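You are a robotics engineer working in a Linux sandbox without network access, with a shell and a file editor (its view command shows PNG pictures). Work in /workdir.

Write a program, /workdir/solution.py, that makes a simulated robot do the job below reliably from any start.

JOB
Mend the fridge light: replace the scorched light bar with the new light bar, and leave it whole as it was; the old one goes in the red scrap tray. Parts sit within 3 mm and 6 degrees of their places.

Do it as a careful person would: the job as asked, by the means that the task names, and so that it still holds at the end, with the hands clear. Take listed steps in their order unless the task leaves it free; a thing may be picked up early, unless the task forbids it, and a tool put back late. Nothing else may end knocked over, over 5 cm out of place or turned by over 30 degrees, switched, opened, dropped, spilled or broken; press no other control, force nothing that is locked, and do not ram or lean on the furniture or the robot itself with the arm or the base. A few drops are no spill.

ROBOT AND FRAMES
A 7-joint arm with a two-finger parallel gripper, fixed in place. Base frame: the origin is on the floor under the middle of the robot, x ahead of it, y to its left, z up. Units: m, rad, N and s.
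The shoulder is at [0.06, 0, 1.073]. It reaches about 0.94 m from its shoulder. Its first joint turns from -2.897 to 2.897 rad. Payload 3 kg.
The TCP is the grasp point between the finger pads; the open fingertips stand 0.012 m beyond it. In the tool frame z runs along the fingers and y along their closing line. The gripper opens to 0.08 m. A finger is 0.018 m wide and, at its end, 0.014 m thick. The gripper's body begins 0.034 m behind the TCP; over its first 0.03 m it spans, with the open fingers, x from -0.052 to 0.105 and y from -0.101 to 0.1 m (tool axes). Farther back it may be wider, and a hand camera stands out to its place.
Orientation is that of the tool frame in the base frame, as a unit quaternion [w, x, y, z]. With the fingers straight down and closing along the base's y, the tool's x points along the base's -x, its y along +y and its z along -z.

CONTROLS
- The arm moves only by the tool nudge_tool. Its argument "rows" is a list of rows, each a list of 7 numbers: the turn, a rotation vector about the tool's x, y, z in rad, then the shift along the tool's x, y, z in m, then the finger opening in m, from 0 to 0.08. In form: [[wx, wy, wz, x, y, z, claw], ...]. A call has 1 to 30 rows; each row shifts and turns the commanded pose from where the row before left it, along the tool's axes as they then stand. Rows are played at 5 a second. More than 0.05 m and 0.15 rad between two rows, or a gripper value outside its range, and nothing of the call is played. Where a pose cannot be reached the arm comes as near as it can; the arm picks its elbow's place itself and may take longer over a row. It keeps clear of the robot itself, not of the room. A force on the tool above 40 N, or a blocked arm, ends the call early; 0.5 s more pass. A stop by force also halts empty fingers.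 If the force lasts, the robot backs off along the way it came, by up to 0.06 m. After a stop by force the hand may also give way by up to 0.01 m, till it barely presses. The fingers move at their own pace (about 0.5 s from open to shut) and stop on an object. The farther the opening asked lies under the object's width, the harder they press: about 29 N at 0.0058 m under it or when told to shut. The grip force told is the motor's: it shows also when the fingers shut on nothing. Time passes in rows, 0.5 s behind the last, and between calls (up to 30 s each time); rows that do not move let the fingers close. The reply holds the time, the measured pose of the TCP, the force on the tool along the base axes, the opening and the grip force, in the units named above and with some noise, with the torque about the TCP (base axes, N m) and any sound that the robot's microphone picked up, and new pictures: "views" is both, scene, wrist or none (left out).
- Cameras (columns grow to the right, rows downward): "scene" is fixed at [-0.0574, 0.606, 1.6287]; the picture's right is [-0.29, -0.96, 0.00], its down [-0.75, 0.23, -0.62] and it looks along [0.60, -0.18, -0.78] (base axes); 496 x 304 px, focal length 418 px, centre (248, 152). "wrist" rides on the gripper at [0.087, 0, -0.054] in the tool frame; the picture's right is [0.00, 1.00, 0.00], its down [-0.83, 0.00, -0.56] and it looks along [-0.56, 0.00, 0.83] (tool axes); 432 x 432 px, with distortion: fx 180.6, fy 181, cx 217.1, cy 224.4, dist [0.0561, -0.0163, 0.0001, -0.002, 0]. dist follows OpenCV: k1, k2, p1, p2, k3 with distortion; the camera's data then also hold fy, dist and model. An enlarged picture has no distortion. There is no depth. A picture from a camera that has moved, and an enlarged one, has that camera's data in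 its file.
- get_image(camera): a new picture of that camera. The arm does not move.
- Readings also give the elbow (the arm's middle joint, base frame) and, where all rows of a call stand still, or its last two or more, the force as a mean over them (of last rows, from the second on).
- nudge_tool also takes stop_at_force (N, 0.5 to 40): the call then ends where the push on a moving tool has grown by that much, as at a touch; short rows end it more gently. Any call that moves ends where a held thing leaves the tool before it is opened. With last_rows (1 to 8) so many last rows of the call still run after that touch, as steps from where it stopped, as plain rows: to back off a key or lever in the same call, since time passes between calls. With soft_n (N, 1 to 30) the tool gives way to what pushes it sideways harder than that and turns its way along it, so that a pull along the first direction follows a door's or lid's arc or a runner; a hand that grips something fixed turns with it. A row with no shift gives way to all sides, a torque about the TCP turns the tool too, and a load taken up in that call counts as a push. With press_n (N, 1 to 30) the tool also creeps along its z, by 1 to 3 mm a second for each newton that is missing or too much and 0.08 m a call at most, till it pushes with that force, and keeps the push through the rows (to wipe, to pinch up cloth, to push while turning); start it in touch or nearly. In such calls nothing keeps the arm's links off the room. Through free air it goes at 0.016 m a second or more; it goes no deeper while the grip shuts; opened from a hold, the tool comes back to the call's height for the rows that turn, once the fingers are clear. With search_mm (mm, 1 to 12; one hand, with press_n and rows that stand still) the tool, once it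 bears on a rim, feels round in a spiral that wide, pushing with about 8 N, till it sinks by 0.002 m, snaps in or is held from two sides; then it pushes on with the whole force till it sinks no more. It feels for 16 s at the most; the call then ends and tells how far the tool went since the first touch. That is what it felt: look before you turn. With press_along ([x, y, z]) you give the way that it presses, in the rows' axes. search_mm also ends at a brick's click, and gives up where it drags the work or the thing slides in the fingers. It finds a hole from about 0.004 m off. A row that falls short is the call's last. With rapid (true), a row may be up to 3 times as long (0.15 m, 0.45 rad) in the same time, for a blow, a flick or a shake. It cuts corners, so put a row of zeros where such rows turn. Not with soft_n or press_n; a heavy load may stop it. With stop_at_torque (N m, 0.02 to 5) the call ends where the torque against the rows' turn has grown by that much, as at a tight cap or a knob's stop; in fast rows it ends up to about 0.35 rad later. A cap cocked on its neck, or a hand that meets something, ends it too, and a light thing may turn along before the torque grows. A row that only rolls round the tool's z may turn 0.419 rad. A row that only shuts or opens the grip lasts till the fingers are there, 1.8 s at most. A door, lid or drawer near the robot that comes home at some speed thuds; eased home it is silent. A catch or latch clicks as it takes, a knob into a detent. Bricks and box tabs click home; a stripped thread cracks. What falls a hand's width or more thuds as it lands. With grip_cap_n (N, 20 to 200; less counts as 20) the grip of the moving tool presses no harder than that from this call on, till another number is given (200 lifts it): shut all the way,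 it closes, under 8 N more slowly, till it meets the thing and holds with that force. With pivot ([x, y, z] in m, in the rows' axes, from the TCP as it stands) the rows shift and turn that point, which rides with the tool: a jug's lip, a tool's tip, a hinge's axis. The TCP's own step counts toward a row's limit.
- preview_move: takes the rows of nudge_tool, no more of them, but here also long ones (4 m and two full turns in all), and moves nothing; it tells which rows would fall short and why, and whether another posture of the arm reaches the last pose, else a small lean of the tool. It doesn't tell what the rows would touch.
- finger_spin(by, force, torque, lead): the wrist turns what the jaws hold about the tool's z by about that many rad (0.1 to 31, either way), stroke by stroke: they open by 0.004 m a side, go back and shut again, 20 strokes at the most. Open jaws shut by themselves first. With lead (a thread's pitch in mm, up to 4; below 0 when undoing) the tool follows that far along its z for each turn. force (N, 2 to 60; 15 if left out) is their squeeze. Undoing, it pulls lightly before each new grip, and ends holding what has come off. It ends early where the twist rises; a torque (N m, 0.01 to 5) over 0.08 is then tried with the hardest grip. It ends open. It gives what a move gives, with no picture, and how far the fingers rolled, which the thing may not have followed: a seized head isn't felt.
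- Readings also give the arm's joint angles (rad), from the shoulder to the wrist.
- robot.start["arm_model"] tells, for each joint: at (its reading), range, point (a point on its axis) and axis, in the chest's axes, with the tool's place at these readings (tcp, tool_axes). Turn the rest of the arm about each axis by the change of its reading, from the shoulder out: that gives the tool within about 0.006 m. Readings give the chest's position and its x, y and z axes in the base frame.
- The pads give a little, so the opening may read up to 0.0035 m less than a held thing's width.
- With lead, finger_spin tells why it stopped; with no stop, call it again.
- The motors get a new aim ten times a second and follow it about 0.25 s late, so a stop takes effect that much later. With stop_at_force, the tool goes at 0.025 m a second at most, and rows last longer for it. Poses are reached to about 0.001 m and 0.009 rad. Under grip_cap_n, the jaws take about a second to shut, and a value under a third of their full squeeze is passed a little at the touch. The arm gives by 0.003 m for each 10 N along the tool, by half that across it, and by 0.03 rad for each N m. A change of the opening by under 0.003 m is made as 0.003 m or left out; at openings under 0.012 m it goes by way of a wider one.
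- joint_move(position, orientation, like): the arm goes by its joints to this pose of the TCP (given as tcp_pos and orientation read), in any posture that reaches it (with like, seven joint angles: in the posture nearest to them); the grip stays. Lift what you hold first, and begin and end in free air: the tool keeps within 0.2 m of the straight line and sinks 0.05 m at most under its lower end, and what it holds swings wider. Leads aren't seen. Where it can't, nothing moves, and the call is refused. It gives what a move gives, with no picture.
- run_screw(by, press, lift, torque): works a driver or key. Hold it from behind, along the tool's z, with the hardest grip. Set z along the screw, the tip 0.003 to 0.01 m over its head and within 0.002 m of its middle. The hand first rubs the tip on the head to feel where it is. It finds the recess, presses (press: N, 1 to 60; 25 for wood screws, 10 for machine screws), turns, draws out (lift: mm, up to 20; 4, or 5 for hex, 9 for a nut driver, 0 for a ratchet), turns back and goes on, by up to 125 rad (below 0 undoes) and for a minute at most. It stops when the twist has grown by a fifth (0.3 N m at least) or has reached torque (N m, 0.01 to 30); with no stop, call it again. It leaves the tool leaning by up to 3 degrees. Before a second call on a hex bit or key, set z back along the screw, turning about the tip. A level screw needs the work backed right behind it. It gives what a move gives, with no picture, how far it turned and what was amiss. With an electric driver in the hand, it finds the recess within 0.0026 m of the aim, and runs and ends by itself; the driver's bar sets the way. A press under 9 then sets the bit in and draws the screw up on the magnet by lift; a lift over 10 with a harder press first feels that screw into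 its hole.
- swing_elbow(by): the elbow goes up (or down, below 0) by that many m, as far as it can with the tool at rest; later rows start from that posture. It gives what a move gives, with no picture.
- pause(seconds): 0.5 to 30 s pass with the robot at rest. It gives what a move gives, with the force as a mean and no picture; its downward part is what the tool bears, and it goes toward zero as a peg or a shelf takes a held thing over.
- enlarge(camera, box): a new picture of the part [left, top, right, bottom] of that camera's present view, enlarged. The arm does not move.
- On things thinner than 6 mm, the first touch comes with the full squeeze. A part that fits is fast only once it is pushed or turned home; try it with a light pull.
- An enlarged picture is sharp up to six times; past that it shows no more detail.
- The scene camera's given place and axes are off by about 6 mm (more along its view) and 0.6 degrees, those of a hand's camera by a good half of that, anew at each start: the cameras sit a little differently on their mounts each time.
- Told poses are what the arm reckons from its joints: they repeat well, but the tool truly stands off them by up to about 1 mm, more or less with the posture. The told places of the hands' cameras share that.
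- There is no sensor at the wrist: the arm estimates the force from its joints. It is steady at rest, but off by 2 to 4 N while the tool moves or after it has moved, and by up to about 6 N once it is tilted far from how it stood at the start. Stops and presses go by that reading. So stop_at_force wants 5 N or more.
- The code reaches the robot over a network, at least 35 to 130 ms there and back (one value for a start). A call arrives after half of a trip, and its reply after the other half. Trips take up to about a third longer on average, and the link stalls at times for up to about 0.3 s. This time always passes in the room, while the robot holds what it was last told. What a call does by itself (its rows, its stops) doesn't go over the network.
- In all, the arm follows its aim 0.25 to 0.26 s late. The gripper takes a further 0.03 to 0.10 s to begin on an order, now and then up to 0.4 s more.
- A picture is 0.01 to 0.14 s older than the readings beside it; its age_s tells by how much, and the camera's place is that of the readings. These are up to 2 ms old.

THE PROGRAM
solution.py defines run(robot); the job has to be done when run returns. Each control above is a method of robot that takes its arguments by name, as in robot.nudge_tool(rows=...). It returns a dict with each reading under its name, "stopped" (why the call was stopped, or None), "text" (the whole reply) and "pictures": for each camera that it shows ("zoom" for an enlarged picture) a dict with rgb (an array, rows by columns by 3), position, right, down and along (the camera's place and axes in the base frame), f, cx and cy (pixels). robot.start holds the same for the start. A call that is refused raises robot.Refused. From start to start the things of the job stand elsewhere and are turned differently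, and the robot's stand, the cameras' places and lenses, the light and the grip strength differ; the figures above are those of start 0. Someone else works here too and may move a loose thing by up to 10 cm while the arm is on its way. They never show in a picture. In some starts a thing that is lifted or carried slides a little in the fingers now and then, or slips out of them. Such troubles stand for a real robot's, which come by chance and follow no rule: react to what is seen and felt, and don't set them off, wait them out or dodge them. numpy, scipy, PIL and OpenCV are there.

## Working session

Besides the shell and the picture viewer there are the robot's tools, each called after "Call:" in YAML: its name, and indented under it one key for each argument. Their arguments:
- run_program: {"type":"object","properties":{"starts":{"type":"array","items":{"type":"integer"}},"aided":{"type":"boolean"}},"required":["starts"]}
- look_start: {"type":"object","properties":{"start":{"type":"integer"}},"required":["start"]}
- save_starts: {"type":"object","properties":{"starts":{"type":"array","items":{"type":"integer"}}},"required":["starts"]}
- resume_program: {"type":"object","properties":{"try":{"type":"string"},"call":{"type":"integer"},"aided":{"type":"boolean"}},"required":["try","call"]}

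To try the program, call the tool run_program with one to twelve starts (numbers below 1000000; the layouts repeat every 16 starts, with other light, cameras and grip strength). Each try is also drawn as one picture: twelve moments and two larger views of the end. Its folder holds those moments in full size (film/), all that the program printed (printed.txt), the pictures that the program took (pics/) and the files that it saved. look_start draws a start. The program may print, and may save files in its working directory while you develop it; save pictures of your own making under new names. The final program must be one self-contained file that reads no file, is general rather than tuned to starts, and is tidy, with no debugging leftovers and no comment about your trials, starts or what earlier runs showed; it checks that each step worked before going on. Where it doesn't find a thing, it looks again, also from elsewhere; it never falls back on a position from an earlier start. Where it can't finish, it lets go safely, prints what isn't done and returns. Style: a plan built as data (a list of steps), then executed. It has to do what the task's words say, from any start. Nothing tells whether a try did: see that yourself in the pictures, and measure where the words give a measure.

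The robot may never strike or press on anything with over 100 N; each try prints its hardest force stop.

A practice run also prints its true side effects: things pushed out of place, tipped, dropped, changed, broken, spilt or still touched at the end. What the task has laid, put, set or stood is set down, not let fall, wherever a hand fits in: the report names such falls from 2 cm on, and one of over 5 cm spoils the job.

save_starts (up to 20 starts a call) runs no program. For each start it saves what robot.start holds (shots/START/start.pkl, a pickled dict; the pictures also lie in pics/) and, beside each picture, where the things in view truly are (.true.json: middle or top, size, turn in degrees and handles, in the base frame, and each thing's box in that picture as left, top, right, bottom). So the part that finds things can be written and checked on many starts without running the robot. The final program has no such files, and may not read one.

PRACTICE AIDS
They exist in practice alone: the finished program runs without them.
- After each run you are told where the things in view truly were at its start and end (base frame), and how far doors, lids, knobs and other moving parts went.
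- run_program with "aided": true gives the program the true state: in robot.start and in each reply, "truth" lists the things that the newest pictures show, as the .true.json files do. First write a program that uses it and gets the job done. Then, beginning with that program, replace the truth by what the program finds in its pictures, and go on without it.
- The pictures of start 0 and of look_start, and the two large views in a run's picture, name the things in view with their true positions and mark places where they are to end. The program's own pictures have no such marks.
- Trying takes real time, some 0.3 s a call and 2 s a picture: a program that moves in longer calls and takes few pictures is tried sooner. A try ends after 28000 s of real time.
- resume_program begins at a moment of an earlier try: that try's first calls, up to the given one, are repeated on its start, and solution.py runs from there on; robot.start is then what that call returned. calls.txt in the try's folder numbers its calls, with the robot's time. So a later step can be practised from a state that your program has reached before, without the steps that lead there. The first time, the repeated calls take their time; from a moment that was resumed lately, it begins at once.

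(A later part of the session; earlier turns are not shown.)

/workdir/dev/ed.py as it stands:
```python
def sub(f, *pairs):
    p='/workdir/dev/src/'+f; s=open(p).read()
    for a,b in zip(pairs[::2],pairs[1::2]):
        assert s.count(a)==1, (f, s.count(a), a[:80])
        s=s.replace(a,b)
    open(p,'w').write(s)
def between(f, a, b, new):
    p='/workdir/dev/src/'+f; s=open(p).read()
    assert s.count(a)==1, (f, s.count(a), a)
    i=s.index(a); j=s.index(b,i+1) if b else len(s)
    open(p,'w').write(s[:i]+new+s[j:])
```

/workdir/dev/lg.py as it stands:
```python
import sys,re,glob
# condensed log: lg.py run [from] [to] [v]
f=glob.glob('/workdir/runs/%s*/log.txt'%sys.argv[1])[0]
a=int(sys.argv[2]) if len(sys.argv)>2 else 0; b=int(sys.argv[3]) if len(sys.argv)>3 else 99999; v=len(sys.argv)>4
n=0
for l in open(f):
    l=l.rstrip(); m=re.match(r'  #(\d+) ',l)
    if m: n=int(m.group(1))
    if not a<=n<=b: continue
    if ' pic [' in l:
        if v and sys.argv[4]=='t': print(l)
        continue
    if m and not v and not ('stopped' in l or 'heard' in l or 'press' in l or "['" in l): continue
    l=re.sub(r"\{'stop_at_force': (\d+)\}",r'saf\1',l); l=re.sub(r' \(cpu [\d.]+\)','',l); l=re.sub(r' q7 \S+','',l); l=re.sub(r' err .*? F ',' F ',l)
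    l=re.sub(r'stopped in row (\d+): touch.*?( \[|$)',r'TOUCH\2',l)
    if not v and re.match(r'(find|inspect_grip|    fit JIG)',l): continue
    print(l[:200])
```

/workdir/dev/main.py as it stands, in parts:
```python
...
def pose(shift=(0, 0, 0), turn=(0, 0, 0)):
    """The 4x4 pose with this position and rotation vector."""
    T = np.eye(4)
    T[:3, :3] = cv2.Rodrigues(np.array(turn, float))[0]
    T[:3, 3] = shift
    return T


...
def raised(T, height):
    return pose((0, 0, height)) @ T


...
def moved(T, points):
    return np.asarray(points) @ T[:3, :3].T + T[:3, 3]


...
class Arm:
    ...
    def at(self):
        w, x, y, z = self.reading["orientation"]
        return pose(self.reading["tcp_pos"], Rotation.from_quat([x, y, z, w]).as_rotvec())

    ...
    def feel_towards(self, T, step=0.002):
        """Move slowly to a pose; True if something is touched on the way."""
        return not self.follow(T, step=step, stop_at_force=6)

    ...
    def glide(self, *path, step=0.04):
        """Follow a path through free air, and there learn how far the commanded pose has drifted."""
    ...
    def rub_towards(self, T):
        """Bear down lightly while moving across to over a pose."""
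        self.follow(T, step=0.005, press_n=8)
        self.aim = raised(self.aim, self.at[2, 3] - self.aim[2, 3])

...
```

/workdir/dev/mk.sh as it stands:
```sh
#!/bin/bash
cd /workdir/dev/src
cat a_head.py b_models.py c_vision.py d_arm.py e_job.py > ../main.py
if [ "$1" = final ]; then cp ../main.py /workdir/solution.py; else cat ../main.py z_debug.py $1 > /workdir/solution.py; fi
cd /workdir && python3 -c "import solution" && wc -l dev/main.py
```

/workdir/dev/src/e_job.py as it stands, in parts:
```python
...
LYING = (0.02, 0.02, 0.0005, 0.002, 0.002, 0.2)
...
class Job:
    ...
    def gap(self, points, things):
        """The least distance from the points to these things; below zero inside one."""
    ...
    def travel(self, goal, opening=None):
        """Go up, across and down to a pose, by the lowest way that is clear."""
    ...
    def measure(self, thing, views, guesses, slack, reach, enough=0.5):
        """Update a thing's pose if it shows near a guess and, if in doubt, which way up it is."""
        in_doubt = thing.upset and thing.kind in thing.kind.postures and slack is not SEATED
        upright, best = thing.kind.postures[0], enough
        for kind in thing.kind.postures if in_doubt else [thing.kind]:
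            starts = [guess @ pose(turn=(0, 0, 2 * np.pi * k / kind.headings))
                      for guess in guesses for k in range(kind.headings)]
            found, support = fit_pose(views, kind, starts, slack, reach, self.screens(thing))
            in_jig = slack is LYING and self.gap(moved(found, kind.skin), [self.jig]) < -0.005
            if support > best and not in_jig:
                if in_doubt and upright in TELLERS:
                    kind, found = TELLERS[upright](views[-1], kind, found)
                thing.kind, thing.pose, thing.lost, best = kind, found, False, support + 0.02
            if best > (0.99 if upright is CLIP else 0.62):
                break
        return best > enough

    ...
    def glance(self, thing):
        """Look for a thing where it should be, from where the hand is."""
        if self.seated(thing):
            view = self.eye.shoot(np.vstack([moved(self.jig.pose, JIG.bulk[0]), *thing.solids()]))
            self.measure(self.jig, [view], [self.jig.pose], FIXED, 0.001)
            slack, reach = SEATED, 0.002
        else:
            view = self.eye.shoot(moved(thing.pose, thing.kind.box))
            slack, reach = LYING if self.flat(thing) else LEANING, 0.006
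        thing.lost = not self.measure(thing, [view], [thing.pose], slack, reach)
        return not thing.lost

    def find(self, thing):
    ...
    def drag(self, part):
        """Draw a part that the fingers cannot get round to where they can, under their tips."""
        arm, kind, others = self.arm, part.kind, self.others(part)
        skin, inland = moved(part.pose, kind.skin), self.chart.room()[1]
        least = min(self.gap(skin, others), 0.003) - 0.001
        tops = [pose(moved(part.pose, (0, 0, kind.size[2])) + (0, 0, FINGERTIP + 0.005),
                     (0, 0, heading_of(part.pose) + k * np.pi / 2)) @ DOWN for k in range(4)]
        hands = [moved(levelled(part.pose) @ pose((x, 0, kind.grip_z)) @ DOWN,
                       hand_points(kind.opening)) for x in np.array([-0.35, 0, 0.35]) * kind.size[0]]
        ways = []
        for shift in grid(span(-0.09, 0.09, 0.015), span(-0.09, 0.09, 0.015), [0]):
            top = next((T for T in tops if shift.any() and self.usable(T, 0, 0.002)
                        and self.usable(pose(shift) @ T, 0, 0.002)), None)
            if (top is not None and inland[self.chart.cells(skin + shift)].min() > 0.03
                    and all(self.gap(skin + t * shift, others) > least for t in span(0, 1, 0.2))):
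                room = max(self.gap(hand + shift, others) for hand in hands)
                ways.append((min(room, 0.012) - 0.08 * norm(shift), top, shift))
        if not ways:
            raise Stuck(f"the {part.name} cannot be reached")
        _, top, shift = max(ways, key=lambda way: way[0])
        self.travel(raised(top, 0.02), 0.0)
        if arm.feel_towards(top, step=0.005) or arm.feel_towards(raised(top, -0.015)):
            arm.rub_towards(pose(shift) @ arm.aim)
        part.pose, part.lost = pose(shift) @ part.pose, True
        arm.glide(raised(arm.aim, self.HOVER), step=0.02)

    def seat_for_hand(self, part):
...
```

```bash
cd /workdir; python3 dev/lg.py 039_start97 88 125 v | cut -c1-220 | head -120
```

```text
  #88 t175.3 n3  at 0.0 -0.4 96.4 | -3 1 3  F [0.0, -0.2, 0.9] w74.1/74 g0
  #89 t177.3 n7 saf6 at -0.1 0.2 65.8 | -3 1 3  F [-0.5, -1.1, 0.9] w74.1/74 g0
  #90 t179.1 n5  at 0.0 0.3 65.8 | -3 1 3  F [-0.6, -1.3, 1.1] w50.4/0 g40
  #91 t180.9 n6  at -0.1 0.3 82.6 | -6 -0 3  F [-0.6, -0.7, -0.4] w50.4/0 g40  ['heard: pop']
  #92 t181.8 n2  at -0.5 0.0 110.9 | -6 -0 3  F [-1.1, -0.4, 0.4] w50.4/0 g40
   grip 0.2 -0.4 31.8 | -0 1 0
lay
DROP cover -0.4 -19.3 78.5 | -1 -1 0
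  #93 t185.0 n3  at 0.5 -39.5 110.2 | -3 1 3  F [-1.2, 0.1, 0.5] w62.4/62 g0
  #94 t186.6 n3  at 0.4 -39.4 110.1 | -3 1 3  F [-1.0, -0.5, 0.6] w0.0/0 g31
!! Setback the arm was stopped on its way
move cover bench
  #95 t188.0 n2  at 0.4 -39.4 110.1 | -3 1 3  F [-1.0, -0.5, 0.5] w74.1/74 g0
!! Setback the cover is not in the hand
move cover bench
find cover
hunt
  #96 t192.6 n20  at 49.3 -125.3 360.7 | 117 196 -1055  F [-0.4, -0.3, 2.0] w80.1/80 g0
    matches white [[0.87, 0.318, 0.929, -1.071]]
    fit LEAFLET sup 1.00  at -128.8 196.4 0.0 | -0 0 -297  moved 3.4 0.2 0.0 | -0 0 -11
    matches haze [[0.298, 0.235, 0.724, 1.6], [0.249, 0.24, 0.754, 1.0], [0.247, 0.265, 0.704, 3.0], [0.226, 0.317, 0.636, 1.4], [0.198, 0.302, 0.656, 0.8], [0.196, 0.222, 0.729, 0.4], [0.17, 0.315, 0
  #99 t198.7 n10  at -139.2 -142.0 299.9 | 88 203 -806  F [1.0, -1.2, 1.2] w80.1/80 g0
    matches white [[0.903, 0.317, 0.933, -1.069]]
    fit LEAFLET sup 0.29  at -129.2 196.9 0.0 | 0 0 -298  moved 6.2 -0.2 0.0 | 0 0 -13
    matches haze [[0.254, 0.227, 0.731, 0.4], [0.244, 0.252, 0.716, 1.5], [0.201, 0.317, 0.661, 0.4], [0.197, 0.25, 0.734, 3.0], [0.148, 0.225, 0.704, 2.1], [0.144, 0.295, 0.664, 3.0], [0.124, 0.302, 
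    fit COVER sup 0.52  at -1.6 33.1 -0.0 | 0 -0 3136  moved 2.3 9.1 -0.0 | -0 -0 -48
    fit UPTURNED_COVER sup 0.52  at -1.6 32.6 -0.0 | 0 -0 3136  moved 2.3 9.5 -0.0 | -0 -0 -48
    fit LYING_COVER sup 1.00  at -1.3 29.6 -0.0 | 0 -0 3136  moved 2.2 12.6 -0.0 | -0 -0 -48
!! Crowded the cover cannot be reached
drag cover
  #102 t235.5 n17  at -1.0 30.0 89.4 | -2 -1 -1573  F [-0.1, -0.9, 3.7] w0.0/0 g31
  #103 t236.6 n5 saf6 at -1.3 30.5 89.5 | -3 -4 -1573  F [-0.1, -0.6, 2.8] w0.0/0 g31 TOUCH
  #104 t240.2 n15 {'press_n': 8} at -75.9 40.4 63.2 | 1 -2 -1573  F [-0.6, -0.2, 1.9] w0.0/0 g31
  #105 t241.3 n3  at -76.1 40.3 114.6 | -1 -3 -1573  F [0.3, -0.6, 0.7] w0.0/0 g31
move cover bench
find cover
hunt
  #106 t242.9 n18  at -75.8 39.6 229.9 | -1 2 -1573  F [-0.1, -1.0, 0.1] w79.5/80 g0  ['out of reach, approached as far as the arm can: row 4 (row 4: the arm is stretched; short by 0.011 m and 0.0 rad
  #107 t243.7 n0 {'by': 0.2} at -75.6 39.7 230.0 | -1 2 -1573  F [-0.1, -0.9, 0.1] w79.5/-1 g0  ['out of reach, approached as far as the arm can: row 1']
  #108 t247.6 n15  at -159.6 -154.5 299.2 | 84 210 -769  F [-1.1, -1.7, 0.5] w79.5/80 g0
    matches white [[0.711, 0.306, 0.949, -1.134]]
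    matches haze [[0.259, 0.232, 0.733, 0.3], [0.241, 0.252, 0.716, 1.5], [0.222, 0.245, 0.746, 0.9], [0.174, 0.245, 0.701, 2.4], [0.146, 0.287, 0.671, 0.6], [0.131, 0.29, 0.671, 0.0], [0.126, 0.305, 
    fit COVER sup 0.92  at 0.3 33.9 -0.0 | 0 0 -3136  moved 12.3 13.6 -0.0 | -0 0 163
!! Crowded the cover cannot be reached
drag cover
  #111 t284.9 n17  at 1.7 34.2 79.1 | 5 -0 -1572  F [0.5, 0.9, 0.6] w0.0/0 g31  ['heard: snap']
  #112 t286.1 n4 saf6 at 0.4 34.4 76.3 | 3 -1 -1572  F [-0.9, -0.2, -0.3] w0.0/0 g31 TOUCH
  #113 t290.0 n17 {'press_n': 8} at -81.3 35.3 58.8 | 5 -0 -1572  F [5.1, -4.9, 7.4] w0.0/0 g31
  #114 t291.2 n3  at -84.1 32.9 105.4 | 4 -3 -1572  F [-0.7, -1.0, -0.6] w0.0/0 g31
move cover bench
find cover
hunt
  #115 t295.6 n18  at -31.3 -50.4 361.3 | 108 203 -1009  F [0.3, -2.0, 0.7] w80.1/80 g0
    matches white [[0.887, 0.314, 0.933, -1.072]]
    fit LEAFLET sup 0.97  at -128.9 196.3 0.0 | -0 0 -300  moved 8.4 1.2 0.0 | -0 0 -13
    matches haze [[0.256, 0.269, 0.688, 2.8], [0.254, 0.244, 0.705, 1.8], [0.201, 0.236, 0.75, 1.2], [0.195, 0.316, 0.648, 1.6], [0.188, 0.221, 0.73, 0.2], [0.187, 0.301, 0.675, 0.2], [0.162, 0.309, 0
  #118 t301.6 n10  at -166.4 -160.8 300.4 | 84 210 -755  F [-0.7, -0.4, 3.0] w80.1/80 g0
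    matches white [[0.721, 0.3, 0.96, -1.122]]
    fit LEAFLET sup 1.00  at -134.9 199.5 -0.0 | -0 -0 -300  moved 32.2 3.9 -0.0 | -0 -0 38
    matches haze [[0.259, 0.231, 0.733, 0.3], [0.239, 0.254, 0.713, 1.5], [0.219, 0.246, 0.745, 0.9], [0.184, 0.241, 0.703, 2.3], [0.168, 0.254, 0.728, 2.9], [0.142, 0.284, 0.675, 0.6], [0.104, 0.199,
    fit COVER sup 0.00  at -110.4 2.8 0.0 | 0 0 2412  moved 18.8 2.4 0.0 | 0 0 28
    fit UPTURNED_COVER sup 0.00  at -101.5 13.0 0.0 | -0 0 2431  moved 19.3 -11.2 0.0 | 0 0 47
    fit LYING_COVER sup 0.03  at -115.6 -2.9 0.0 | -0 -0 -737  moved 18.5 10.0 0.0 | -0 0 -3122
    fit COVER sup 0.74  at 0.9 34.1 -0.0 | 0 0 -3139  moved 10.8 16.4 -0.0 | -0 0 60
!! Crowded the cover cannot be reached
drag cover
  #122 t339.9 n17  at 0.8 33.8 88.1 | -4 -9 -1569  F [-0.5, -0.1, 2.3] w0.0/0 g0 stopped in row 17: the force on the tool passed its limit at 69 N (the readings are from after the stop); the commanded
  #123 t340.8 n0 {'by': 0.2} at 0.8 33.8 88.2 | -4 -9 -1569  F [-0.6, -0.4, 2.8] w0.0/-1 g0  ['out of reach, approached as far as the arm can: row 1']
!! Setback the arm was stopped on its way
move cover bench
find cover
!! Crowded the cover cannot be reached
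drag cover
  #124 t371.9 n3  at 0.8 33.8 88.0 | -4 -7 -1569  F [-2.3, -7.3, 16.9] w0.0/0 g0
  #125 t373.0 n6 saf6 at 0.8 34.0 88.1 | -4 -9 -1569  F [-0.8, -1.4, 4.8] w0.0/0 g0 TOUCH
```

```bash
cd /workdir; python3 dev/lg.py 039_start105 222 250 v | cut -c1-200 | head -70; ls runs/039_start105/fit | grep END | grep jpg
```

```text
  #222 t440.8 n3  at -9.4 -120.9 188.1 | -485 656 1201  F [-1.4, 1.0, 0.1] w66.0/66 g0
  #223 t441.6 n1  at -8.5 -121.3 200.0 | -486 658 1200  F [-0.3, 0.8, 1.3] w66.0/66 g0
!! Setback the cover does not lie right
move cover seat
find cover
  #224 t445.6 n17  at -6.6 -138.0 191.3 | 122 789 -286  F [1.0, -0.3, 0.1] w74.1/74 g0
    fit COVER_END sup 0.49  at -14.8 -135.7 -0.2 | -0 -0 -313  moved -2.1 0.0 -0.2 | -0 -0 -9
hunt
  #226 t449.9 n18  at 41.2 -220.8 360.2 | 114 199 -998  F [-0.5, 0.7, -0.9] w80.0/80 g0
    matches white [[0.844, 0.362, 0.942, -0.92]]
    fit LEAFLET sup 0.96  at -107.0 186.8 0.0 | -0 0 -159  moved 3.4 -0.6 0.0 | -0 0 -25
    matches haze [[0.242, 0.22, 0.706, 1.5], [0.241, 0.25, 0.746, 0.8], [0.216, 0.257, 0.756, 0.2], [0.21, 0.33, 0.706, 1.6], [0.165, 0.215, 0.744, 2.1], [0.155, 0.267, 0.696, 2.3], [0.148, 0.342, 0.6
    fit COVER sup 0.03  at -43.5 -59.4 -0.0 | 0 0 2165  moved 14.7 -14.2 -0.0 | 0 0 -120
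    fit UPTURNED_COVER sup 0.07  at -36.8 -112.9 -0.0 | 0 0 2354  moved -30.1 15.7 -0.0 | 0 0 68
    fit LYING_COVER sup 0.03  at -36.9 -76.8 -0.0 | -0 0 -975  moved -2.8 -7.8 -0.0 | -0 -0 3023
    fit COVER sup 0.27  at -55.3 -18.2 -0.0 | 0 -0 1269  moved 12.2 3.5 -0.0 | 0 -0 -317
    fit UPTURNED_COVER sup 0.23  at -55.1 -17.7 0.0 | -0 0 1273  moved 12.7 3.2 0.0 | 0 0 -312
    fit LYING_COVER sup 0.31  at -54.9 -22.0 -0.0 | 0 0 1270  moved 8.4 3.1 0.0 | 0 -0 -315
    fit COVER sup 0.10  at -76.6 -66.0 -0.0 | 0 0 2836  moved -0.4 9.4 0.0 | 0 -0 -50
    fit UPTURNED_COVER sup 0.10  at -72.0 -49.5 -0.0 | 0 -0 2835  moved -0.7 -7.8 -0.0 | -0 -0 -50
    fit LYING_COVER sup 0.11  at -72.4 -75.4 -0.0 | 0 -0 2835  moved -6.9 17.4 -0.0 | -0 -0 -50
    fit COVER sup 0.19  at -21.1 -83.6 -0.0 | 0 -0 2836  moved 15.4 31.2 -0.0 | -0 -0 -250
    fit UPTURNED_COVER sup 0.14  at -15.6 -67.4 -0.0 | 0 -0 2835  moved 10.9 14.7 -0.0 | -0 -0 -251
    fit LYING_COVER sup 0.17  at -17.8 -92.7 -0.0 | 0 -0 2836  moved 11.7 40.1 -0.0 | -0 -0 -250
  #233 t459.8 n10  at -139.6 -241.0 299.8 | 80 209 -751  F [-0.6, 0.6, 0.5] w80.0/80 g0
    matches white [[0.617, 0.328, 0.989, -1.018]]
    matches haze [[0.222, 0.247, 0.729, 1.9], [0.189, 0.3, 0.686, 0.7], [0.185, 0.272, 0.699, 2.5], [0.15, 0.282, 0.754, 3.1], [0.146, 0.25, 0.716, 1.3], [0.144, 0.26, 0.661, 0.1], [0.131, 0.225, 0.66
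    fit COVER sup 0.07  at -41.2 -48.0 0.0 | -0 0 2745  moved -1.4 3.2 0.0 | 0 0 60
    fit UPTURNED_COVER sup 0.06  at -29.6 -21.5 0.0 | -0 0 2734  moved -0.2 -25.7 0.0 | 0 0 49
    fit LYING_COVER sup 0.01  at -38.7 -58.9 -0.0 | 0 0 2477  moved -8.4 11.9 -0.0 | 0 -0 -208
    fit COVER sup 0.02  at 18.1 -8.5 0.0 | -0 0 1504  moved 28.1 10.5 0.0 | -0 0 19
    fit UPTURNED_COVER sup 0.03  at 3.4 -35.0 -0.0 | 0 0 1530  moved 0.5 22.9 -0.0 | 0 -0 44
    fit LYING_COVER sup 0.02  at 23.9 -11.5 0.0 | -0 -0 -1679  moved 25.6 4.4 0.0 | 0 0 3119
    fit COVER sup 0.00  at -2.2 -48.0 -0.0 | -0 -0 -2998  moved -0.0 0.0 0.0 | 0 0 0
    fit UPTURNED_COVER sup 0.01  at 13.6 -37.3 0.0 | 0 -0 -2868  moved -17.2 -8.3 0.0 | 0 0 130
    fit LYING_COVER sup 0.00  at -2.2 -48.0 -0.0 | -0 -0 -2998  moved -0.0 0.0 0.0 | 0 0 0
    fit COVER sup 0.02  at -27.1 -39.2 -0.0 | 0 -0 2097  moved 9.1 -9.0 -0.0 | -0 -0 12
    fit UPTURNED_COVER sup 0.05  at -39.4 -44.8 -0.0 | 0 0 2095  moved 10.3 4.5 -0.0 | 0 -0 10
    fit LYING_COVER sup 0.02  at -27.9 -48.7 -0.0 | 0 0 -1047  moved 1.3 -3.6 -0.0 | 0 -0 -3133
    fit COVER sup 0.27  at 1.0 -106.1 0.0 | -0 -0 1120  moved -26.8 -3.1 0.0 | -0 -0 234
    fit UPTURNED_COVER sup 0.15  at 9.0 -89.4 -0.0 | 0 0 1120  moved -8.8 1.3 -0.0 | 0 -0 235
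    fit LYING_COVER sup 0.30  at 3.0 -111.3 0.0 | 0 -0 -2022  moved -29.5 -8.0 0.0 | 0 -0 -2907
    fit COVER sup 0.36  at -11.2 -102.2 0.0 | 0 0 1264  moved 2.5 -1.4 0.0 | 0 0 -222
    fit UPTURNED_COVER sup 0.23  at -1.9 -85.4 -0.0 | 0 -0 1384  moved 20.1 -9.2 -0.0 | 0 -0 -101
    fit LYING_COVER sup 0.27  at -10.2 -106.8 0.0 | 0 0 1384  moved -2.0 -2.8 0.0 | 0 0 -101
    fit COVER sup 0.02  at -258.9 189.3 -0.0 | -0 0 2577  moved -6.0 10.4 -0.0 | 0 0 -9
    fit UPTURNED_COVER sup 0.04  at -239.9 217.8 0.0 | -0 0 2512  moved -7.1 -23.9 0.0 | -0 0 -74
    fit LYING_COVER sup 0.00  at -249.8 184.0 0.0 | 0 -0 2588  moved -16.5 10.1 0.0 | -0 -0 2
    scour 3.8 s
    fit COVER sup 0.00  at 1.4 0.0 33.8 | 6 1 11  moved 1.4 0.0 -0.2 | 6 1 11
    fit UPTURNED_COVER sup 0.11  at -30.6 -53.6 2.6 | -883 -195 -471  moved -30.6 -53.6 -31.4 | -883 -195 -471
    fit LYING_COVER sup 0.00  at 0.0 0.0 34.0 | -0 0 0  moved -0.0 0.0 0.0 | -0 0 0
  #243 t477.4 n11  at 136.1 -66.3 300.2 | 135 195 -1245  F [-0.8, 0.6, 0.4] w80.0/80 g0
    matches white [[0.828, 0.359, 0.945, -0.916]]
    fit LEAFLET sup 0.90  at -107.6 185.8 0.0 | -0 0 -160  moved 6.9 -0.8 0.0 | -0 0 -30
    matches haze [[0.346, 0.162, 0.694, 2.2], [0.213, 0.3, 0.719, 2.4], [0.195, 0.137, 0.724, 1.6], [0.191, 0.327, 0.686, 3.0], [0.169, 0.28, 0.729, 1.8], [0.134, 0.145, 0.761, 1.0], [0.131, 0.352, 0.
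    fit COVER sup 0.32  at -49.9 -125.5 -0.0 | 0 0 2864  moved -25.6 -8.0 -0.0 | 0 -0 -121
    fit UPTURNED_COVER sup 0.36  at -74.7 -118.4 -0.0 | 0 0 2864  moved 0.1 -11.1 -0.0 | 0 -0 -121
    fit LYING_COVER sup 0.31  at -45.0 -122.5 -0.0 | 0 0 2864  moved -30.0 -11.6 -0.0 | 0 -0 -121
    fit COVER sup 0.13  at -75.7 -119.9 -0.0 | -0 -0 2834  moved -24.8 -31.5 -0.0 | -0 -0 449
    fit UPTURNED_COVER sup 0.08  at -79.4 -130.5 -0.0 | -0 0 2691  moved -29.3 -21.2 -0.0 | 0 0 305
    fit LYING_COVER sup 0.03  at -88.1 -146.5 0.0 | -0 0 -836  moved -34.0 -3.6 0.0 | -0 -0 3061
    fit COVER sup 0.09  at -119.1 -84.2 -0.0 | 0 -0 1267  moved 5.9 -19.1 -0.0 | -0 -0 -519
    fit UPTURNED_COVER sup 0.24  at -118.5 -84.2 -0.0 | 0 -0 1267  moved 5.7 -19.7 -0.0 | -0 -0 -519
    fit LYING_COVER sup 0.14  at -125.2 -119.6 -0.0 | -0 -0 -1874  moved -27.4 -5.6 -0.0 | 0 -0 2624
    fit COVER sup 0.00  at 92.6 -24.2 -0.0 | 0 0 2311  moved 0.1 -3.9 0.0 | 0 0 25
    fit UPTURNED_COVER sup 0.00  at 103.5 -39.4 -0.0 | 0 0 2287  moved -18.5 -2.1 0.0 | 0 0 2
    fit LYING_COVER sup 0.00  at 89.8 -26.8 -0.0 | 0 0 2285  moved 0.0 0.0 0.0 | 0 0 -0
    scour 3.7 s
    fit COVER sup 0.00  at 0.0 0.0 34.0 | -0 0 0  moved -0.0 0.0 0.0 | -0 0 0
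046_15_COVER_END.jpg
089_29_COVER_END.jpg
225_77_COVER_END.jpg
```

```bash
cd /workdir; cp -r dev/src dev/src_v4; PYTHONPATH=dev python3 - <<'EOF'
from ed import *
sub('e_job.py',
"""            in_jig = slack is LYING and self.gap(moved(found, kind.skin), [self.jig]) < -0.005
""",
"""            body = moved(raised(found, 0.006), kind.skin)
            in_jig = slack is LYING and self.gap(body, [self.jig]) < -0.005
""",
"""        thing.lost = not self.measure(thing, [view], [thing.pose], slack, reach)
        return not thing.lost
""",
"""        on_end = thing.kind not in thing.kind.postures  # it shows poorly, so the fingers will tell
        thing.lost = not (self.measure(thing, [view], [thing.pose], slack, reach) or on_end)
        return not thing.lost
""",
"""        self.travel(raised(top, 0.02), 0.0)
        if arm.feel_towards(top, step=0.005) or arm.feel_towards(raised(top, -0.015)):
            arm.rub_towards(pose(shift) @ arm.aim)
        part.pose, part.lost = pose(shift) @ part.pose, True
        arm.glide(raised(arm.aim, self.HOVER), step=0.02)
""",
"""        self.travel(raised(top, self.HOVER), 0.0)
        touched = arm.feel_towards(top, step=0.005) or arm.feel_towards(raised(top, -0.015))
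        if touched and arm.at[2, 3] < top[2, 3] + 0.003:
            arm.rub_towards(pose(shift) @ arm.aim)
            part.pose = pose(shift) @ part.pose
        part.lost = True
        arm.glide(raised(arm.aim, self.HOVER), step=0.02)
""")
EOF
dev/mk.sh
```

```text
1494 dev/main.py
```

Call:
run_program:
  starts: [112,113,114,115,116,117,118,119,120,121,122,123]
  aided: true

```text
start 112: the program ran to its end; ended at 429 s after 242 calls; force stops 0; side effects: none; picture: runs/040_start112/film.png
truly, at the start (base frame, m): new light bar middle [0.74, 0.565, 0.746], turned 85.0 degrees; reflector middle [0.414, 0.626, 0.792], turned -45.0 degrees; diffuser middle [0.414, 0.626, 0.802], turned -45.0 degrees; push clip middle [0.374, 0.665, 0.804], turned -45.0 degrees; push clip middle [0.453, 0.586, 0.804], turned -45.0 degrees; light cover middle [0.414, 0.626, 0.795], turned -45.0 degrees; scorched light bar middle [0.414, 0.626, 0.78], turned -45.0 degrees; red scrap tray top [0.502, 0.373, 0.744], turned -63.0 degrees; scrap tray middle [0.502, 0.373, 0.752], turned -63.0 degrees
truly, at the end (base frame, m): new light bar middle [0.414, 0.627, 0.78], turned 135.0 degrees; reflector middle [0.414, 0.626, 0.792], turned -45.0 degrees; diffuser middle [0.414, 0.626, 0.802], turned -45.0 degrees; push clip middle [0.374, 0.665, 0.804], turned -60.0 degrees; push clip middle [0.453, 0.586, 0.804], turned -67.0 degrees; light cover middle [0.414, 0.626, 0.795], turned -45.0 degrees; scorched light bar middle [0.503, 0.373, 0.75], turned -63.0 degrees; red scrap tray top [0.503, 0.373, 0.744], turned -63.0 degrees; scrap tray middle [0.503, 0.373, 0.752], turned -63.0 degrees; leaflet middle [0.581, 0.82, 0.873], turned -32.0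 degrees
calls 242 pics 57 ['the new bar does not lie right', 'the arm was stopped on its way', 'the second clip is not in the hand', 'the arm was stopped on its way', 'the first clip is not in the hand']

start 113: the program ran to its end; ended at 374 s after 218 calls; force stops 0; side effects: none; picture: runs/040_start113/film.png
truly, at the start (base frame, m): new light bar middle [0.353, 0.587, 0.746], turned 34.0 degrees; reflector middle [0.272, 0.697, 0.792], turned -45.0 degrees; diffuser middle [0.272, 0.697, 0.802], turned -45.0 degrees; push clip middle [0.233, 0.736, 0.804], turned -45.0 degrees; push clip middle [0.312, 0.657, 0.804], turned -45.0 degrees; light cover middle [0.272, 0.697, 0.795], turned -45.0 degrees; scorched light bar middle [0.272, 0.697, 0.78], turned -45.0 degrees; red scrap tray top [0.603, 0.637, 0.744], turned -1.0 degrees
truly, at the end (base frame, m): new light bar middle [0.273, 0.697, 0.78], turned -45.0 degrees; reflector middle [0.272, 0.697, 0.792], turned -45.0 degrees; diffuser middle [0.271, 0.697, 0.802], turned -45.0 degrees; push clip middle [0.233, 0.736, 0.804], turned -47.0 degrees; push clip middle [0.312, 0.657, 0.804], turned -47.0 degrees; light cover middle [0.272, 0.697, 0.795], turned -45.0 degrees; scorched light bar middle [0.591, 0.636, 0.75], turned 171.0 degrees; red scrap tray top [0.603, 0.637, 0.744], turned -1.0 degrees
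calls 218 pics 49 ['the new bar does not lie right']

start 114: the program ran to its end; ended at 329 s after 203 calls; force stops 0; side effects: none; picture: runs/040_start114/film.png
truly, at the start (base frame, m): new light bar middle [0.551, 0.542, 0.746], turned 44.0 degrees; reflector middle [0.343, 0.626, 0.792], turned -45.0 degrees; diffuser middle [0.343, 0.626, 0.802], turned -45.0 degrees; light cover middle [0.343, 0.626, 0.795], turned -45.0 degrees; red scrap tray top [0.473, 0.373, 0.744], turned -34.0 degrees; scrap tray middle [0.473, 0.373, 0.752], turned -34.0 degrees
truly, at the end (base frame, m): new light bar middle [0.343, 0.627, 0.78], turned -45.0 degrees; reflector middle [0.343, 0.626, 0.792], turned -45.0 degrees; diffuser middle [0.343, 0.626, 0.802], turned -45.0 degrees; push clip middle [0.303, 0.665, 0.804], turned -47.0 degrees; push clip middle [0.383, 0.586, 0.804], turned -46.0 degrees; light cover middle [0.343, 0.626, 0.795], turned -45.0 degrees; scorched light bar middle [0.474, 0.374, 0.75], turned -34.0 degrees; red scrap tray top [0.473, 0.373, 0.744], turned -34.0 degrees; scrap tray middle [0.473, 0.373, 0.752], turned -34.0 degrees
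calls 203 pics 46

start 115: the program ran to its end; ended at 332 s after 208 calls; force stops 0; side effects: none; picture: runs/040_start115/film.png
truly, at the start (base frame, m): new light bar middle [0.82, 0.13, 0.746], turned -174.0 degrees; reflector middle [0.635, 0.45, 0.792], turned -90.0 degrees; diffuser middle [0.635, 0.45, 0.802], turned -90.0 degrees; push clip middle [0.635, 0.506, 0.804], turned -90.0 degrees; push clip middle [0.635, 0.394, 0.804], turned -90.0 degrees; light cover middle [0.635, 0.45, 0.795], turned -90.0 degrees; scorched light bar middle [0.635, 0.45, 0.78], turned -90.0 degrees; red scrap tray top [0.598, 0.106, 0.744], turned -70.0 degrees
truly, at the end (base frame, m): new light bar middle [0.636, 0.45, 0.78], turned -90.0 degrees; reflector middle [0.635, 0.45, 0.792], turned -90.0 degrees; diffuser middle [0.635, 0.45, 0.802], turned -90.0 degrees; push clip middle [0.635, 0.506, 0.804], turned -90.0 degrees; push clip middle [0.635, 0.394, 0.803], turned -90.0 degrees; light cover middle [0.635, 0.45, 0.795], turned -90.0 degrees; scorched light bar middle [0.6, 0.107, 0.75], turned -70.0 degrees; red scrap tray top [0.598, 0.106, 0.744], turned -70.0 degrees; leaflet middle [0.887, 0.421, 0.873], turned -75.0 degrees
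calls 208 pics 47 ['something lies where the second clip was to go']

start 116: the program ran to its end; ended at 371 s after 222 calls; force stops 0; side effects: none; picture: runs/040_start116/film.png
truly, at the start (base frame, m): new light bar middle [0.63, 0.587, 0.746], turned -90.0 degrees; reflector middle [0.272, 0.697, 0.792], turned -45.0 degrees; diffuser middle [0.272, 0.697, 0.802], turned -45.0 degrees; push clip middle [0.232, 0.736, 0.804], turned -45.0 degrees; push clip middle [0.312, 0.657, 0.804], turned -45.0 degrees; light cover middle [0.272, 0.697, 0.795], turned -45.0 degrees; scorched light bar middle [0.272, 0.697, 0.78], turned -45.0 degrees; red scrap tray top [0.43, 0.522, 0.744], turned 100.0 degrees
truly, at the end (base frame, m): new light bar middle [0.272, 0.696, 0.78], turned -45.0 degrees; reflector middle [0.272, 0.697, 0.792], turned -45.0 degrees; diffuser middle [0.272, 0.697, 0.802], turned -45.0 degrees; push clip middle [0.232, 0.736, 0.804], turned -46.0 degrees; push clip middle [0.312, 0.657, 0.804], turned -46.0 degrees; light cover middle [0.272, 0.697, 0.795], turned -45.0 degrees; scorched light bar middle [0.43, 0.524, 0.75], turned -80.0 degrees; red scrap tray top [0.43, 0.522, 0.744], turned 100.0 degrees; scrap tray middle [0.43, 0.522, 0.752], turned 100.0 degrees
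calls 222 pics 52 ['the new bar does not lie right']

start 117: the program ran to its end; ended at 345 s after 214 calls; force stops 0; side effects: none; picture: runs/040_start117/film.png
truly, at the start (base frame, m): new light bar middle [0.424, 0.517, 0.746], turned -80.0 degrees; reflector middle [0.272, 0.626, 0.792], turned -45.0 degrees; diffuser middle [0.272, 0.626, 0.802], turned -45.0 degrees; push clip middle [0.233, 0.665, 0.804], turned -45.0 degrees; push clip middle [0.312, 0.586, 0.804], turned -45.0 degrees; light cover middle [0.272, 0.626, 0.795], turned -45.0 degrees; scorched light bar middle [0.272, 0.626, 0.78], turned -45.0 degrees; red scrap tray top [0.296, 0.381, 0.744], turned -48.0 degrees; scrap tray middle [0.296, 0.381, 0.752], turned -48.0 degrees
truly, at the end (base frame, m): new light bar middle [0.272, 0.626, 0.78], turned -45.0 degrees; reflector middle [0.273, 0.626, 0.792], turned -45.0 degrees; diffuser middle [0.273, 0.626, 0.802], turned -45.0 degrees; push clip middle [0.233, 0.665, 0.804], turned -46.0 degrees; push clip middle [0.312, 0.586, 0.804], turned -118.0 degrees; light cover middle [0.272, 0.626, 0.795], turned -45.0 degrees; scorched light bar middle [0.297, 0.381, 0.75], turned -48.0 degrees; red scrap tray top [0.296, 0.381, 0.744], turned -48.0 degrees; scrap tray middle [0.296, 0.381, 0.752], turned -48.0 degrees
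calls 214 pics 50 ['the arm was stopped on its way', 'the first clip is not in the hand']

start 118: the program ran to its end; ended at 372 s after 227 calls; force stops 0; side effects: none; picture: runs/040_start118/film.png
truly, at the start (base frame, m): new light bar middle [0.557, 0.639, 0.746], turned 151.0 degrees; reflector middle [0.202, 0.697, 0.792], turned -45.0 degrees; diffuser middle [0.202, 0.697, 0.802], turned -45.0 degrees; push clip middle [0.162, 0.736, 0.804], turned -45.0 degrees; push clip middle [0.241, 0.657, 0.804], turned -45.0 degrees; light cover middle [0.202, 0.697, 0.795], turned -45.0 degrees; scorched light bar middle [0.202, 0.697, 0.78], turned -45.0 degrees; red scrap tray top [0.423, 0.48, 0.744], turned 20.0 degrees; scrap tray middle [0.423, 0.48, 0.752], turned 20.0 degrees
truly, at the end (base frame, m): new light bar middle [0.202, 0.697, 0.78], turned 135.0 degrees; reflector middle [0.202, 0.697, 0.792], turned -45.0 degrees; diffuser middle [0.202, 0.697, 0.802], turned -45.0 degrees; push clip middle [0.162, 0.736, 0.804], turned -46.0 degrees; push clip middle [0.241, 0.657, 0.804], turned -45.0 degrees; light cover middle [0.202, 0.697, 0.795], turned -45.0 degrees; scorched light bar middle [0.423, 0.481, 0.75], turned 20.0 degrees; red scrap tray top [0.423, 0.48, 0.744], turned 20.0 degrees; scrap tray middle [0.423, 0.48, 0.752], turned 20.0 degrees
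calls 227 pics 53 ['something is in the way of the new bar', 'the new bar does not lie right']

start 119: the program ran to its end; ended at 319 s after 203 calls; force stops 0; side effects: none; picture: runs/040_start119/film.png
truly, at the start (base frame, m): new light bar middle [0.442, 0.546, 0.746], turned -31.0 degrees; reflector middle [0.131, 0.626, 0.792], turned -45.0 degrees; diffuser middle [0.131, 0.626, 0.802], turned -45.0 degrees; push clip middle [0.091, 0.665, 0.804], turned -45.0 degrees; push clip middle [0.17, 0.586, 0.804], turned -45.0 degrees; light cover middle [0.131, 0.626, 0.795], turned -45.0 degrees; scorched light bar middle [0.131, 0.626, 0.78], turned -45.0 degrees; red scrap tray top [0.276, 0.409, 0.744], turned -30.0 degrees; scrap tray middle [0.276, 0.409, 0.752], turned -30.0 degrees
truly, at the end (base frame, m): new light bar middle [0.131, 0.626, 0.78], turned -45.0 degrees; reflector middle [0.132, 0.626, 0.792], turned -45.0 degrees; diffuser middle [0.132, 0.626, 0.802], turned -45.0 degrees; push clip middle [0.091, 0.665, 0.804], turned -46.0 degrees; push clip middle [0.17, 0.586, 0.804], turned -45.0 degrees; light cover middle [0.131, 0.626, 0.795], turned -45.0 degrees; scorched light bar middle [0.275, 0.409, 0.75], turned -30.0 degrees; red scrap tray top [0.276, 0.409, 0.744], turned -30.0 degrees; scrap tray middle [0.276, 0.409, 0.752], turned -30.0 degrees
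calls 203 pics 46

start 120: the program ran to its end; ended at 324 s after 203 calls; force stops 0; side effects: none; picture: runs/040_start120/film.png
truly, at the start (base frame, m): new light bar middle [0.43, 0.579, 0.746], turned 43.0 degrees; reflector middle [0.131, 0.626, 0.792], turned -45.0 degrees; diffuser middle [0.131, 0.626, 0.802], turned -45.0 degrees; push clip middle [0.091, 0.665, 0.804], turned -45.0 degrees; push clip middle [0.17, 0.586, 0.804], turned -45.0 degrees; light cover middle [0.131, 0.626, 0.795], turned -45.0 degrees; scorched light bar middle [0.131, 0.626, 0.78], turned -45.0 degrees; red scrap tray top [0.27, 0.483, 0.744], turned -147.0 degrees; scrap tray middle [0.27, 0.483, 0.752], turned -147.0 degrees
truly, at the end (base frame, m): new light bar middle [0.13, 0.626, 0.78], turned -45.0 degrees; reflector middle [0.131, 0.627, 0.792], turned -45.0 degrees; diffuser middle [0.131, 0.627, 0.802], turned -45.0 degrees; push clip middle [0.091, 0.665, 0.804], turned -45.0 degrees; push clip middle [0.17, 0.586, 0.804], turned -43.0 degrees; light cover middle [0.131, 0.626, 0.795], turned -45.0 degrees; scorched light bar middle [0.27, 0.483, 0.75], turned 33.0 degrees; red scrap tray top [0.27, 0.483, 0.744], turned -147.0 degrees; scrap tray middle [0.27, 0.483, 0.752], turned -147.0 degrees; leaflet middle [0.27, 0.85, 0.873], turned -31.0 degrees
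calls 203 pics 46

start 121: the program ran to its end; ended at 197 s after 102 calls; force stops 0; side effects: none; picture: runs/040_start121/film.png
truly, at the start (base frame, m): new light bar middle [0.307, 0.55, 0.746], turned -134.0 degrees; reflector middle [0.307, 0.732, 0.792], turned -45.0 degrees; diffuser middle [0.307, 0.732, 0.802], turned -45.0 degrees; push clip middle [0.268, 0.772, 0.804], turned -45.0 degrees; push clip middle [0.347, 0.692, 0.804], turned -45.0 degrees; light cover middle [0.307, 0.732, 0.795], turned -45.0 degrees; scorched light bar middle [0.307, 0.732, 0.78], turned -45.0 degrees; red scrap tray top [0.543, 0.554, 0.744], turned 119.0 degrees; scrap tray middle [0.543, 0.554, 0.752], turned 119.0 degrees
truly, at the end (base frame, m): new light bar middle [0.307, 0.55, 0.746], turned -134.0 degrees; reflector middle [0.307, 0.733, 0.792], turned -45.0 degrees; diffuser middle [0.052, 0.777, 0.746], turned -45.0 degrees; push clip middle [0.459, 0.654, 0.747], turned -47.0 degrees; push clip middle [0.404, 0.6, 0.747], turned -45.0 degrees; light cover middle [0.166, 0.679, 0.761], turned -45.0 degrees; scorched light bar middle [0.308, 0.732, 0.78], turned -45.0 degrees; red scrap tray top [0.543, 0.554, 0.744], turned 119.0 degrees
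Stopped: there is no room to lay the reflector down.
Not done: lift the reflector off; lay the scorched bar in the scrap tray; set the new bar on the pins; put the reflector back; push the second clip home; push the first clip home; put the diffuser back; snap the cover on.
calls 102 pics 27 ['the arm was stopped on its way', 'there is no room to lay the reflector down']

start 122: the program ran to its end; ended at 330 s after 203 calls; force stops 0; side effects: none; picture: runs/040_start122/film.png
truly, at the start (base frame, m): new light bar middle [0.503, 0.673, 0.746], turned -156.0 degrees; reflector middle [0.307, 0.732, 0.792], turned -45.0 degrees; diffuser middle [0.307, 0.732, 0.802], turned -45.0 degrees; push clip middle [0.268, 0.772, 0.804], turned -45.0 degrees; push clip middle [0.347, 0.692, 0.804], turned -45.0 degrees; light cover middle [0.307, 0.732, 0.795], turned -45.0 degrees; scorched light bar middle [0.307, 0.732, 0.78], turned -45.0 degrees; red scrap tray top [0.594, 0.498, 0.744], turned 40.0 degrees
truly, at the end (base frame, m): new light bar middle [0.308, 0.732, 0.78], turned 135.0 degrees; reflector middle [0.308, 0.732, 0.792], turned -45.0 degrees; diffuser middle [0.308, 0.732, 0.802], turned -45.0 degrees; push clip middle [0.268, 0.772, 0.804], turned -45.0 degrees; push clip middle [0.347, 0.692, 0.804], turned -45.0 degrees; light cover middle [0.307, 0.732, 0.795], turned -45.0 degrees; scorched light bar middle [0.594, 0.498, 0.75], turned 40.0 degrees; red scrap tray top [0.594, 0.498, 0.744], turned 40.0 degrees
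calls 203 pics 46

start 123: the program ran to its end; ended at 379 s after 228 calls; force stops 0; side effects: none; picture: runs/040_start123/film.png
truly, at the start (base frame, m): new light bar middle [0.717, 0.165, 0.746], turned -167.0 degrees; reflector middle [0.485, 0.5, 0.792], turned -90.0 degrees; diffuser middle [0.485, 0.5, 0.802], turned -90.0 degrees; push clip middle [0.485, 0.556, 0.804], turned -90.0 degrees; push clip middle [0.485, 0.444, 0.804], turned -90.0 degrees; light cover middle [0.485, 0.5, 0.795], turned -90.0 degrees; scorched light bar middle [0.485, 0.5, 0.78], turned -90.0 degrees; red scrap tray top [0.364, 0.325, 0.744], turned -75.0 degrees
truly, at the end (base frame, m): new light bar middle [0.486, 0.5, 0.78], turned -90.0 degrees; reflector middle [0.485, 0.5, 0.792], turned -90.0 degrees; diffuser middle [0.485, 0.5, 0.802], turned -90.0 degrees; push clip middle [0.485, 0.556, 0.804], turned -90.0 degrees; push clip middle [0.485, 0.444, 0.804], turned -90.0 degrees; light cover middle [0.485, 0.5, 0.795], turned -90.0 degrees; scorched light bar middle [0.365, 0.326, 0.75], turned -75.0 degrees; red scrap tray top [0.364, 0.325, 0.744], turned -75.0 degrees; scrap tray middle [0.364, 0.325, 0.752], turned -75.0 degrees; leaflet middle [0.727, 0.506, 0.873], turned -91.0 degrees
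calls 228 pics 51 ['the arm was stopped on its way', 'the scorched bar is not in the hand', 'the reflector sits badly in the hand', 'the reflector does not lie right']
```

```bash
cd /workdir; python3 dev/lg.py 040_start121 60 110 v | cut -c1-260 | head -80
```

```text
    fit DIFFUSER sup 1.00  at -212.8 -148.7 -0.3 | 0 -1 0  moved -0.2 0.0 -0.3 | 0 -1 1
move first clip bench
find first clip
  #61 t123.3 n12  at -0.5 0.4 124.9 | -1 -3 -0  F [-0.7, -0.2, 0.9] w79.9/80 g0
    fit JIG sup 1.00  at 0.0 -0.2 -0.0 | -0 0 -0  moved 0.0 -0.2 -0.0 | -0 0 -0
    fit CLIP sup 1.00  at 56.0 0.0 56.0 | 0 0 -0  moved 0.1 -0.3 -0.0 | 0 0 0
pick first clip
  #63 t125.2 n6  at 56.1 1.0 100.3 | -3 1 -0  F [0.1, -1.6, 0.2] w35.8/36 g0
  #64 t127.0 n6 saf6 at 55.9 -0.0 70.8 | -3 1 -0  F [-0.9, 0.9, 0.4] w35.8/36 g0
  #65 t128.8 n5  at 55.9 0.1 70.9 | -3 1 -0  F [-0.3, 1.6, 0.6] w15.1/0 g38
  #66 t130.6 n6  at 55.9 0.4 87.5 | -3 1 -0  F [-1.2, -0.4, -1.1] w15.1/0 g37  ['heard: pop']
  #67 t131.3 n1  at 56.0 0.2 92.7 | -3 1 -0  F [-1.0, 0.3, -0.1] w15.1/0 g38
   grip -0.1 0.2 14.9 | 0 1 0
lay
  #68 t134.9 n11  at 161.9 -24.8 66.4 | -1 2 -0  F [-1.3, 0.0, 1.0] w15.1/0 g38
inspect_grip
    fit CLIP sup 1.00  at 161.4 -24.8 52.3 | 1 9 1  moved -0.1 -0.0 0.7 | 0 11 0
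   grip -0.1 0.2 14.2 | -0 -10 -0
  #70 t137.8 n10 saf6 at 162.4 -25.5 18.6 | 4 -5 -0  F [-0.9, -0.4, 0.4] w15.1/0 g38
  #71 t139.4 n7 saf6 at 162.0 -24.7 14.5 | 4 -5 -0  F [-0.7, 0.0, 0.9] w15.1/0 g38 TOUCH
  #72 t140.6 n2  at 161.9 -24.8 14.5 | 4 -5 -0  F [-0.8, 0.1, 0.8] w36.2/36 g0
  #73 t141.7 n3  at 161.9 -25.1 53.9 | 4 -5 -0  F [-0.7, -0.3, -1.0] w36.2/36 g0
  #74 t142.5 n1  at 162.7 -24.5 66.2 | -3 -8 -0  F [0.7, 0.3, -0.1] w36.2/36 g0
    fit CLIP sup 1.00  at 161.8 -25.0 0.3 | -0 -0 -0  moved -0.3 -0.1 0.3 | -0 -0 -0
move second clip bench
find second clip
  #76 t145.2 n10  at -0.2 -1.2 125.1 | -1 2 -0  F [-0.7, 0.6, -0.9] w79.9/80 g0
    fit JIG sup 1.00  at -0.1 0.2 -0.0 | -0 -0 0  moved -0.1 0.2 -0.0 | -0 -0 0
    fit CLIP sup 1.00  at -56.6 0.0 56.0 | 0 0 -0  moved -0.6 -0.1 0.0 | 0 0 0
pick second clip
  #78 t147.2 n6  at -56.9 -0.5 100.9 | -1 2 -0  F [0.5, 0.5, 0.3] w36.4/36 g0
  #79 t148.9 n6 saf6 at -56.8 -0.5 71.0 | -1 2 -0  F [-1.3, -0.5, 0.1] w36.4/36 g0
  #80 t150.7 n5  at -56.8 -0.1 71.4 | 3 3 -0  F [-0.6, 1.4, 0.3] w14.9/0 g38
  #81 t152.5 n6  at -57.0 -0.4 87.3 | -1 2 -0  F [-0.8, -0.3, 0.2] w14.9/0 g38  ['heard: pop']
  #82 t153.2 n1  at -56.4 -0.1 92.9 | -1 2 -0  F [-0.5, -0.5, 0.4] w14.9/0 g38
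   grip -0.1 0.2 15.4 | 0 3 0
lay
  #83 t158.8 n17  at 161.5 50.4 67.0 | -1 2 -0  F [-0.5, 0.4, -0.4] w14.9/0 g38
inspect_grip
    fit CLIP sup 1.00  at 161.5 50.1 52.2 | 1 8 0  moved 0.6 0.0 0.5 | -0 12 0
   grip -0.9 0.1 14.9 | 0 -9 0
  #85 t161.5 n10 saf6 at 160.7 50.9 20.1 | 4 -5 -0  F [-0.6, 0.7, 1.3] w14.9/0 g38
  #86 t163.4 n7 saf6 at 161.1 51.4 15.1 | 4 -5 -0  F [0.2, -0.7, 2.2] w14.9/0 g38 TOUCH
  #87 t164.6 n2  at 161.1 51.4 15.0 | 4 -5 -0  F [0.4, -0.5, 1.4] w36.0/36 g0
  #88 t165.7 n3  at 160.9 50.6 54.8 | 4 -5 -0  F [0.3, -0.7, -1.1] w36.0/36 g0
  #89 t166.5 n1  at 161.3 50.1 66.5 | -2 -10 -0  F [-0.1, 0.1, -1.1] w36.0/36 g0
    fit CLIP sup 1.00  at 161.9 51.5 0.0 | -0 0 -0  moved -0.1 0.2 0.0 | -0 0 0
move reflector bench
find reflector
  #91 t169.2 n10  at -0.4 0.1 124.3 | 0 0 -0  F [-1.5, 0.6, -0.3] w79.7/80 g0
    fit JIG sup 0.98  at -0.1 -0.1 -0.0 | 0 0 0  moved -0.1 -0.1 -0.0 | 0 0 0
    fit REFLECTOR sup 0.71  at 0.2 0.3 46.0 | 0 -0 2  moved 0.1 0.1 -0.0 | 0 -0 2
pick reflector
  #93 t170.6 n3  at -0.3 0.1 90.4 | 2 1 -0  F [-0.8, -0.5, -0.4] w53.6/54 g0
  #94 t172.3 n6 saf6 at 0.5 0.6 60.8 | 2 1 -0  F [-1.1, -0.8, 0.5] w53.6/54 g0
  #95 t174.1 n5  at 0.5 0.5 60.7 | 2 1 -0  F [-0.9, -0.7, 0.4] w33.1/0 g38
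  #96 t175.9 n6  at 0.1 0.2 76.8 | 2 1 -0  F [-0.4, 0.1, -0.8] w33.1/0 g38
  #97 t176.8 n2  at 0.2 0.3 92.3 | 2 1 -0  F [-0.4, -0.8, -1.6] w33.1/0 g38
   grip 0.3 0.2 14.7 | 0 1 0
!! Stuck there is no room to lay the reflector down
withdraw
  #98 t188.3 n19 saf6 at -0.0 0.5 60.5 | 2 1 -0  F [-0.7, 0.7, 1.2] w33.1/0 g38 TOUCH
  #99 t189.4 n2  at -0.0 0.5 60.4 | 2 1 -0  F [-0.9, 0.6, 1.0] w54.2/54 g0
  #100 t190.7 n3  at -0.1 0.2 100.3 | 2 1 -0  F [-1.0, -0.3, -1.1] w54.2/54 g0
  #101 t191.5 n1  at -0.3 0.4 92.1 | 2 1 -0  F [-1.6, -0.2, 0.2] w54.2/54 g0
  #102 t196.5 n22  at 44.6 -89.2 360.2 | 121 194 -1102  F [-1.5, 0.3, 0.3] w79.9/80 g0
```

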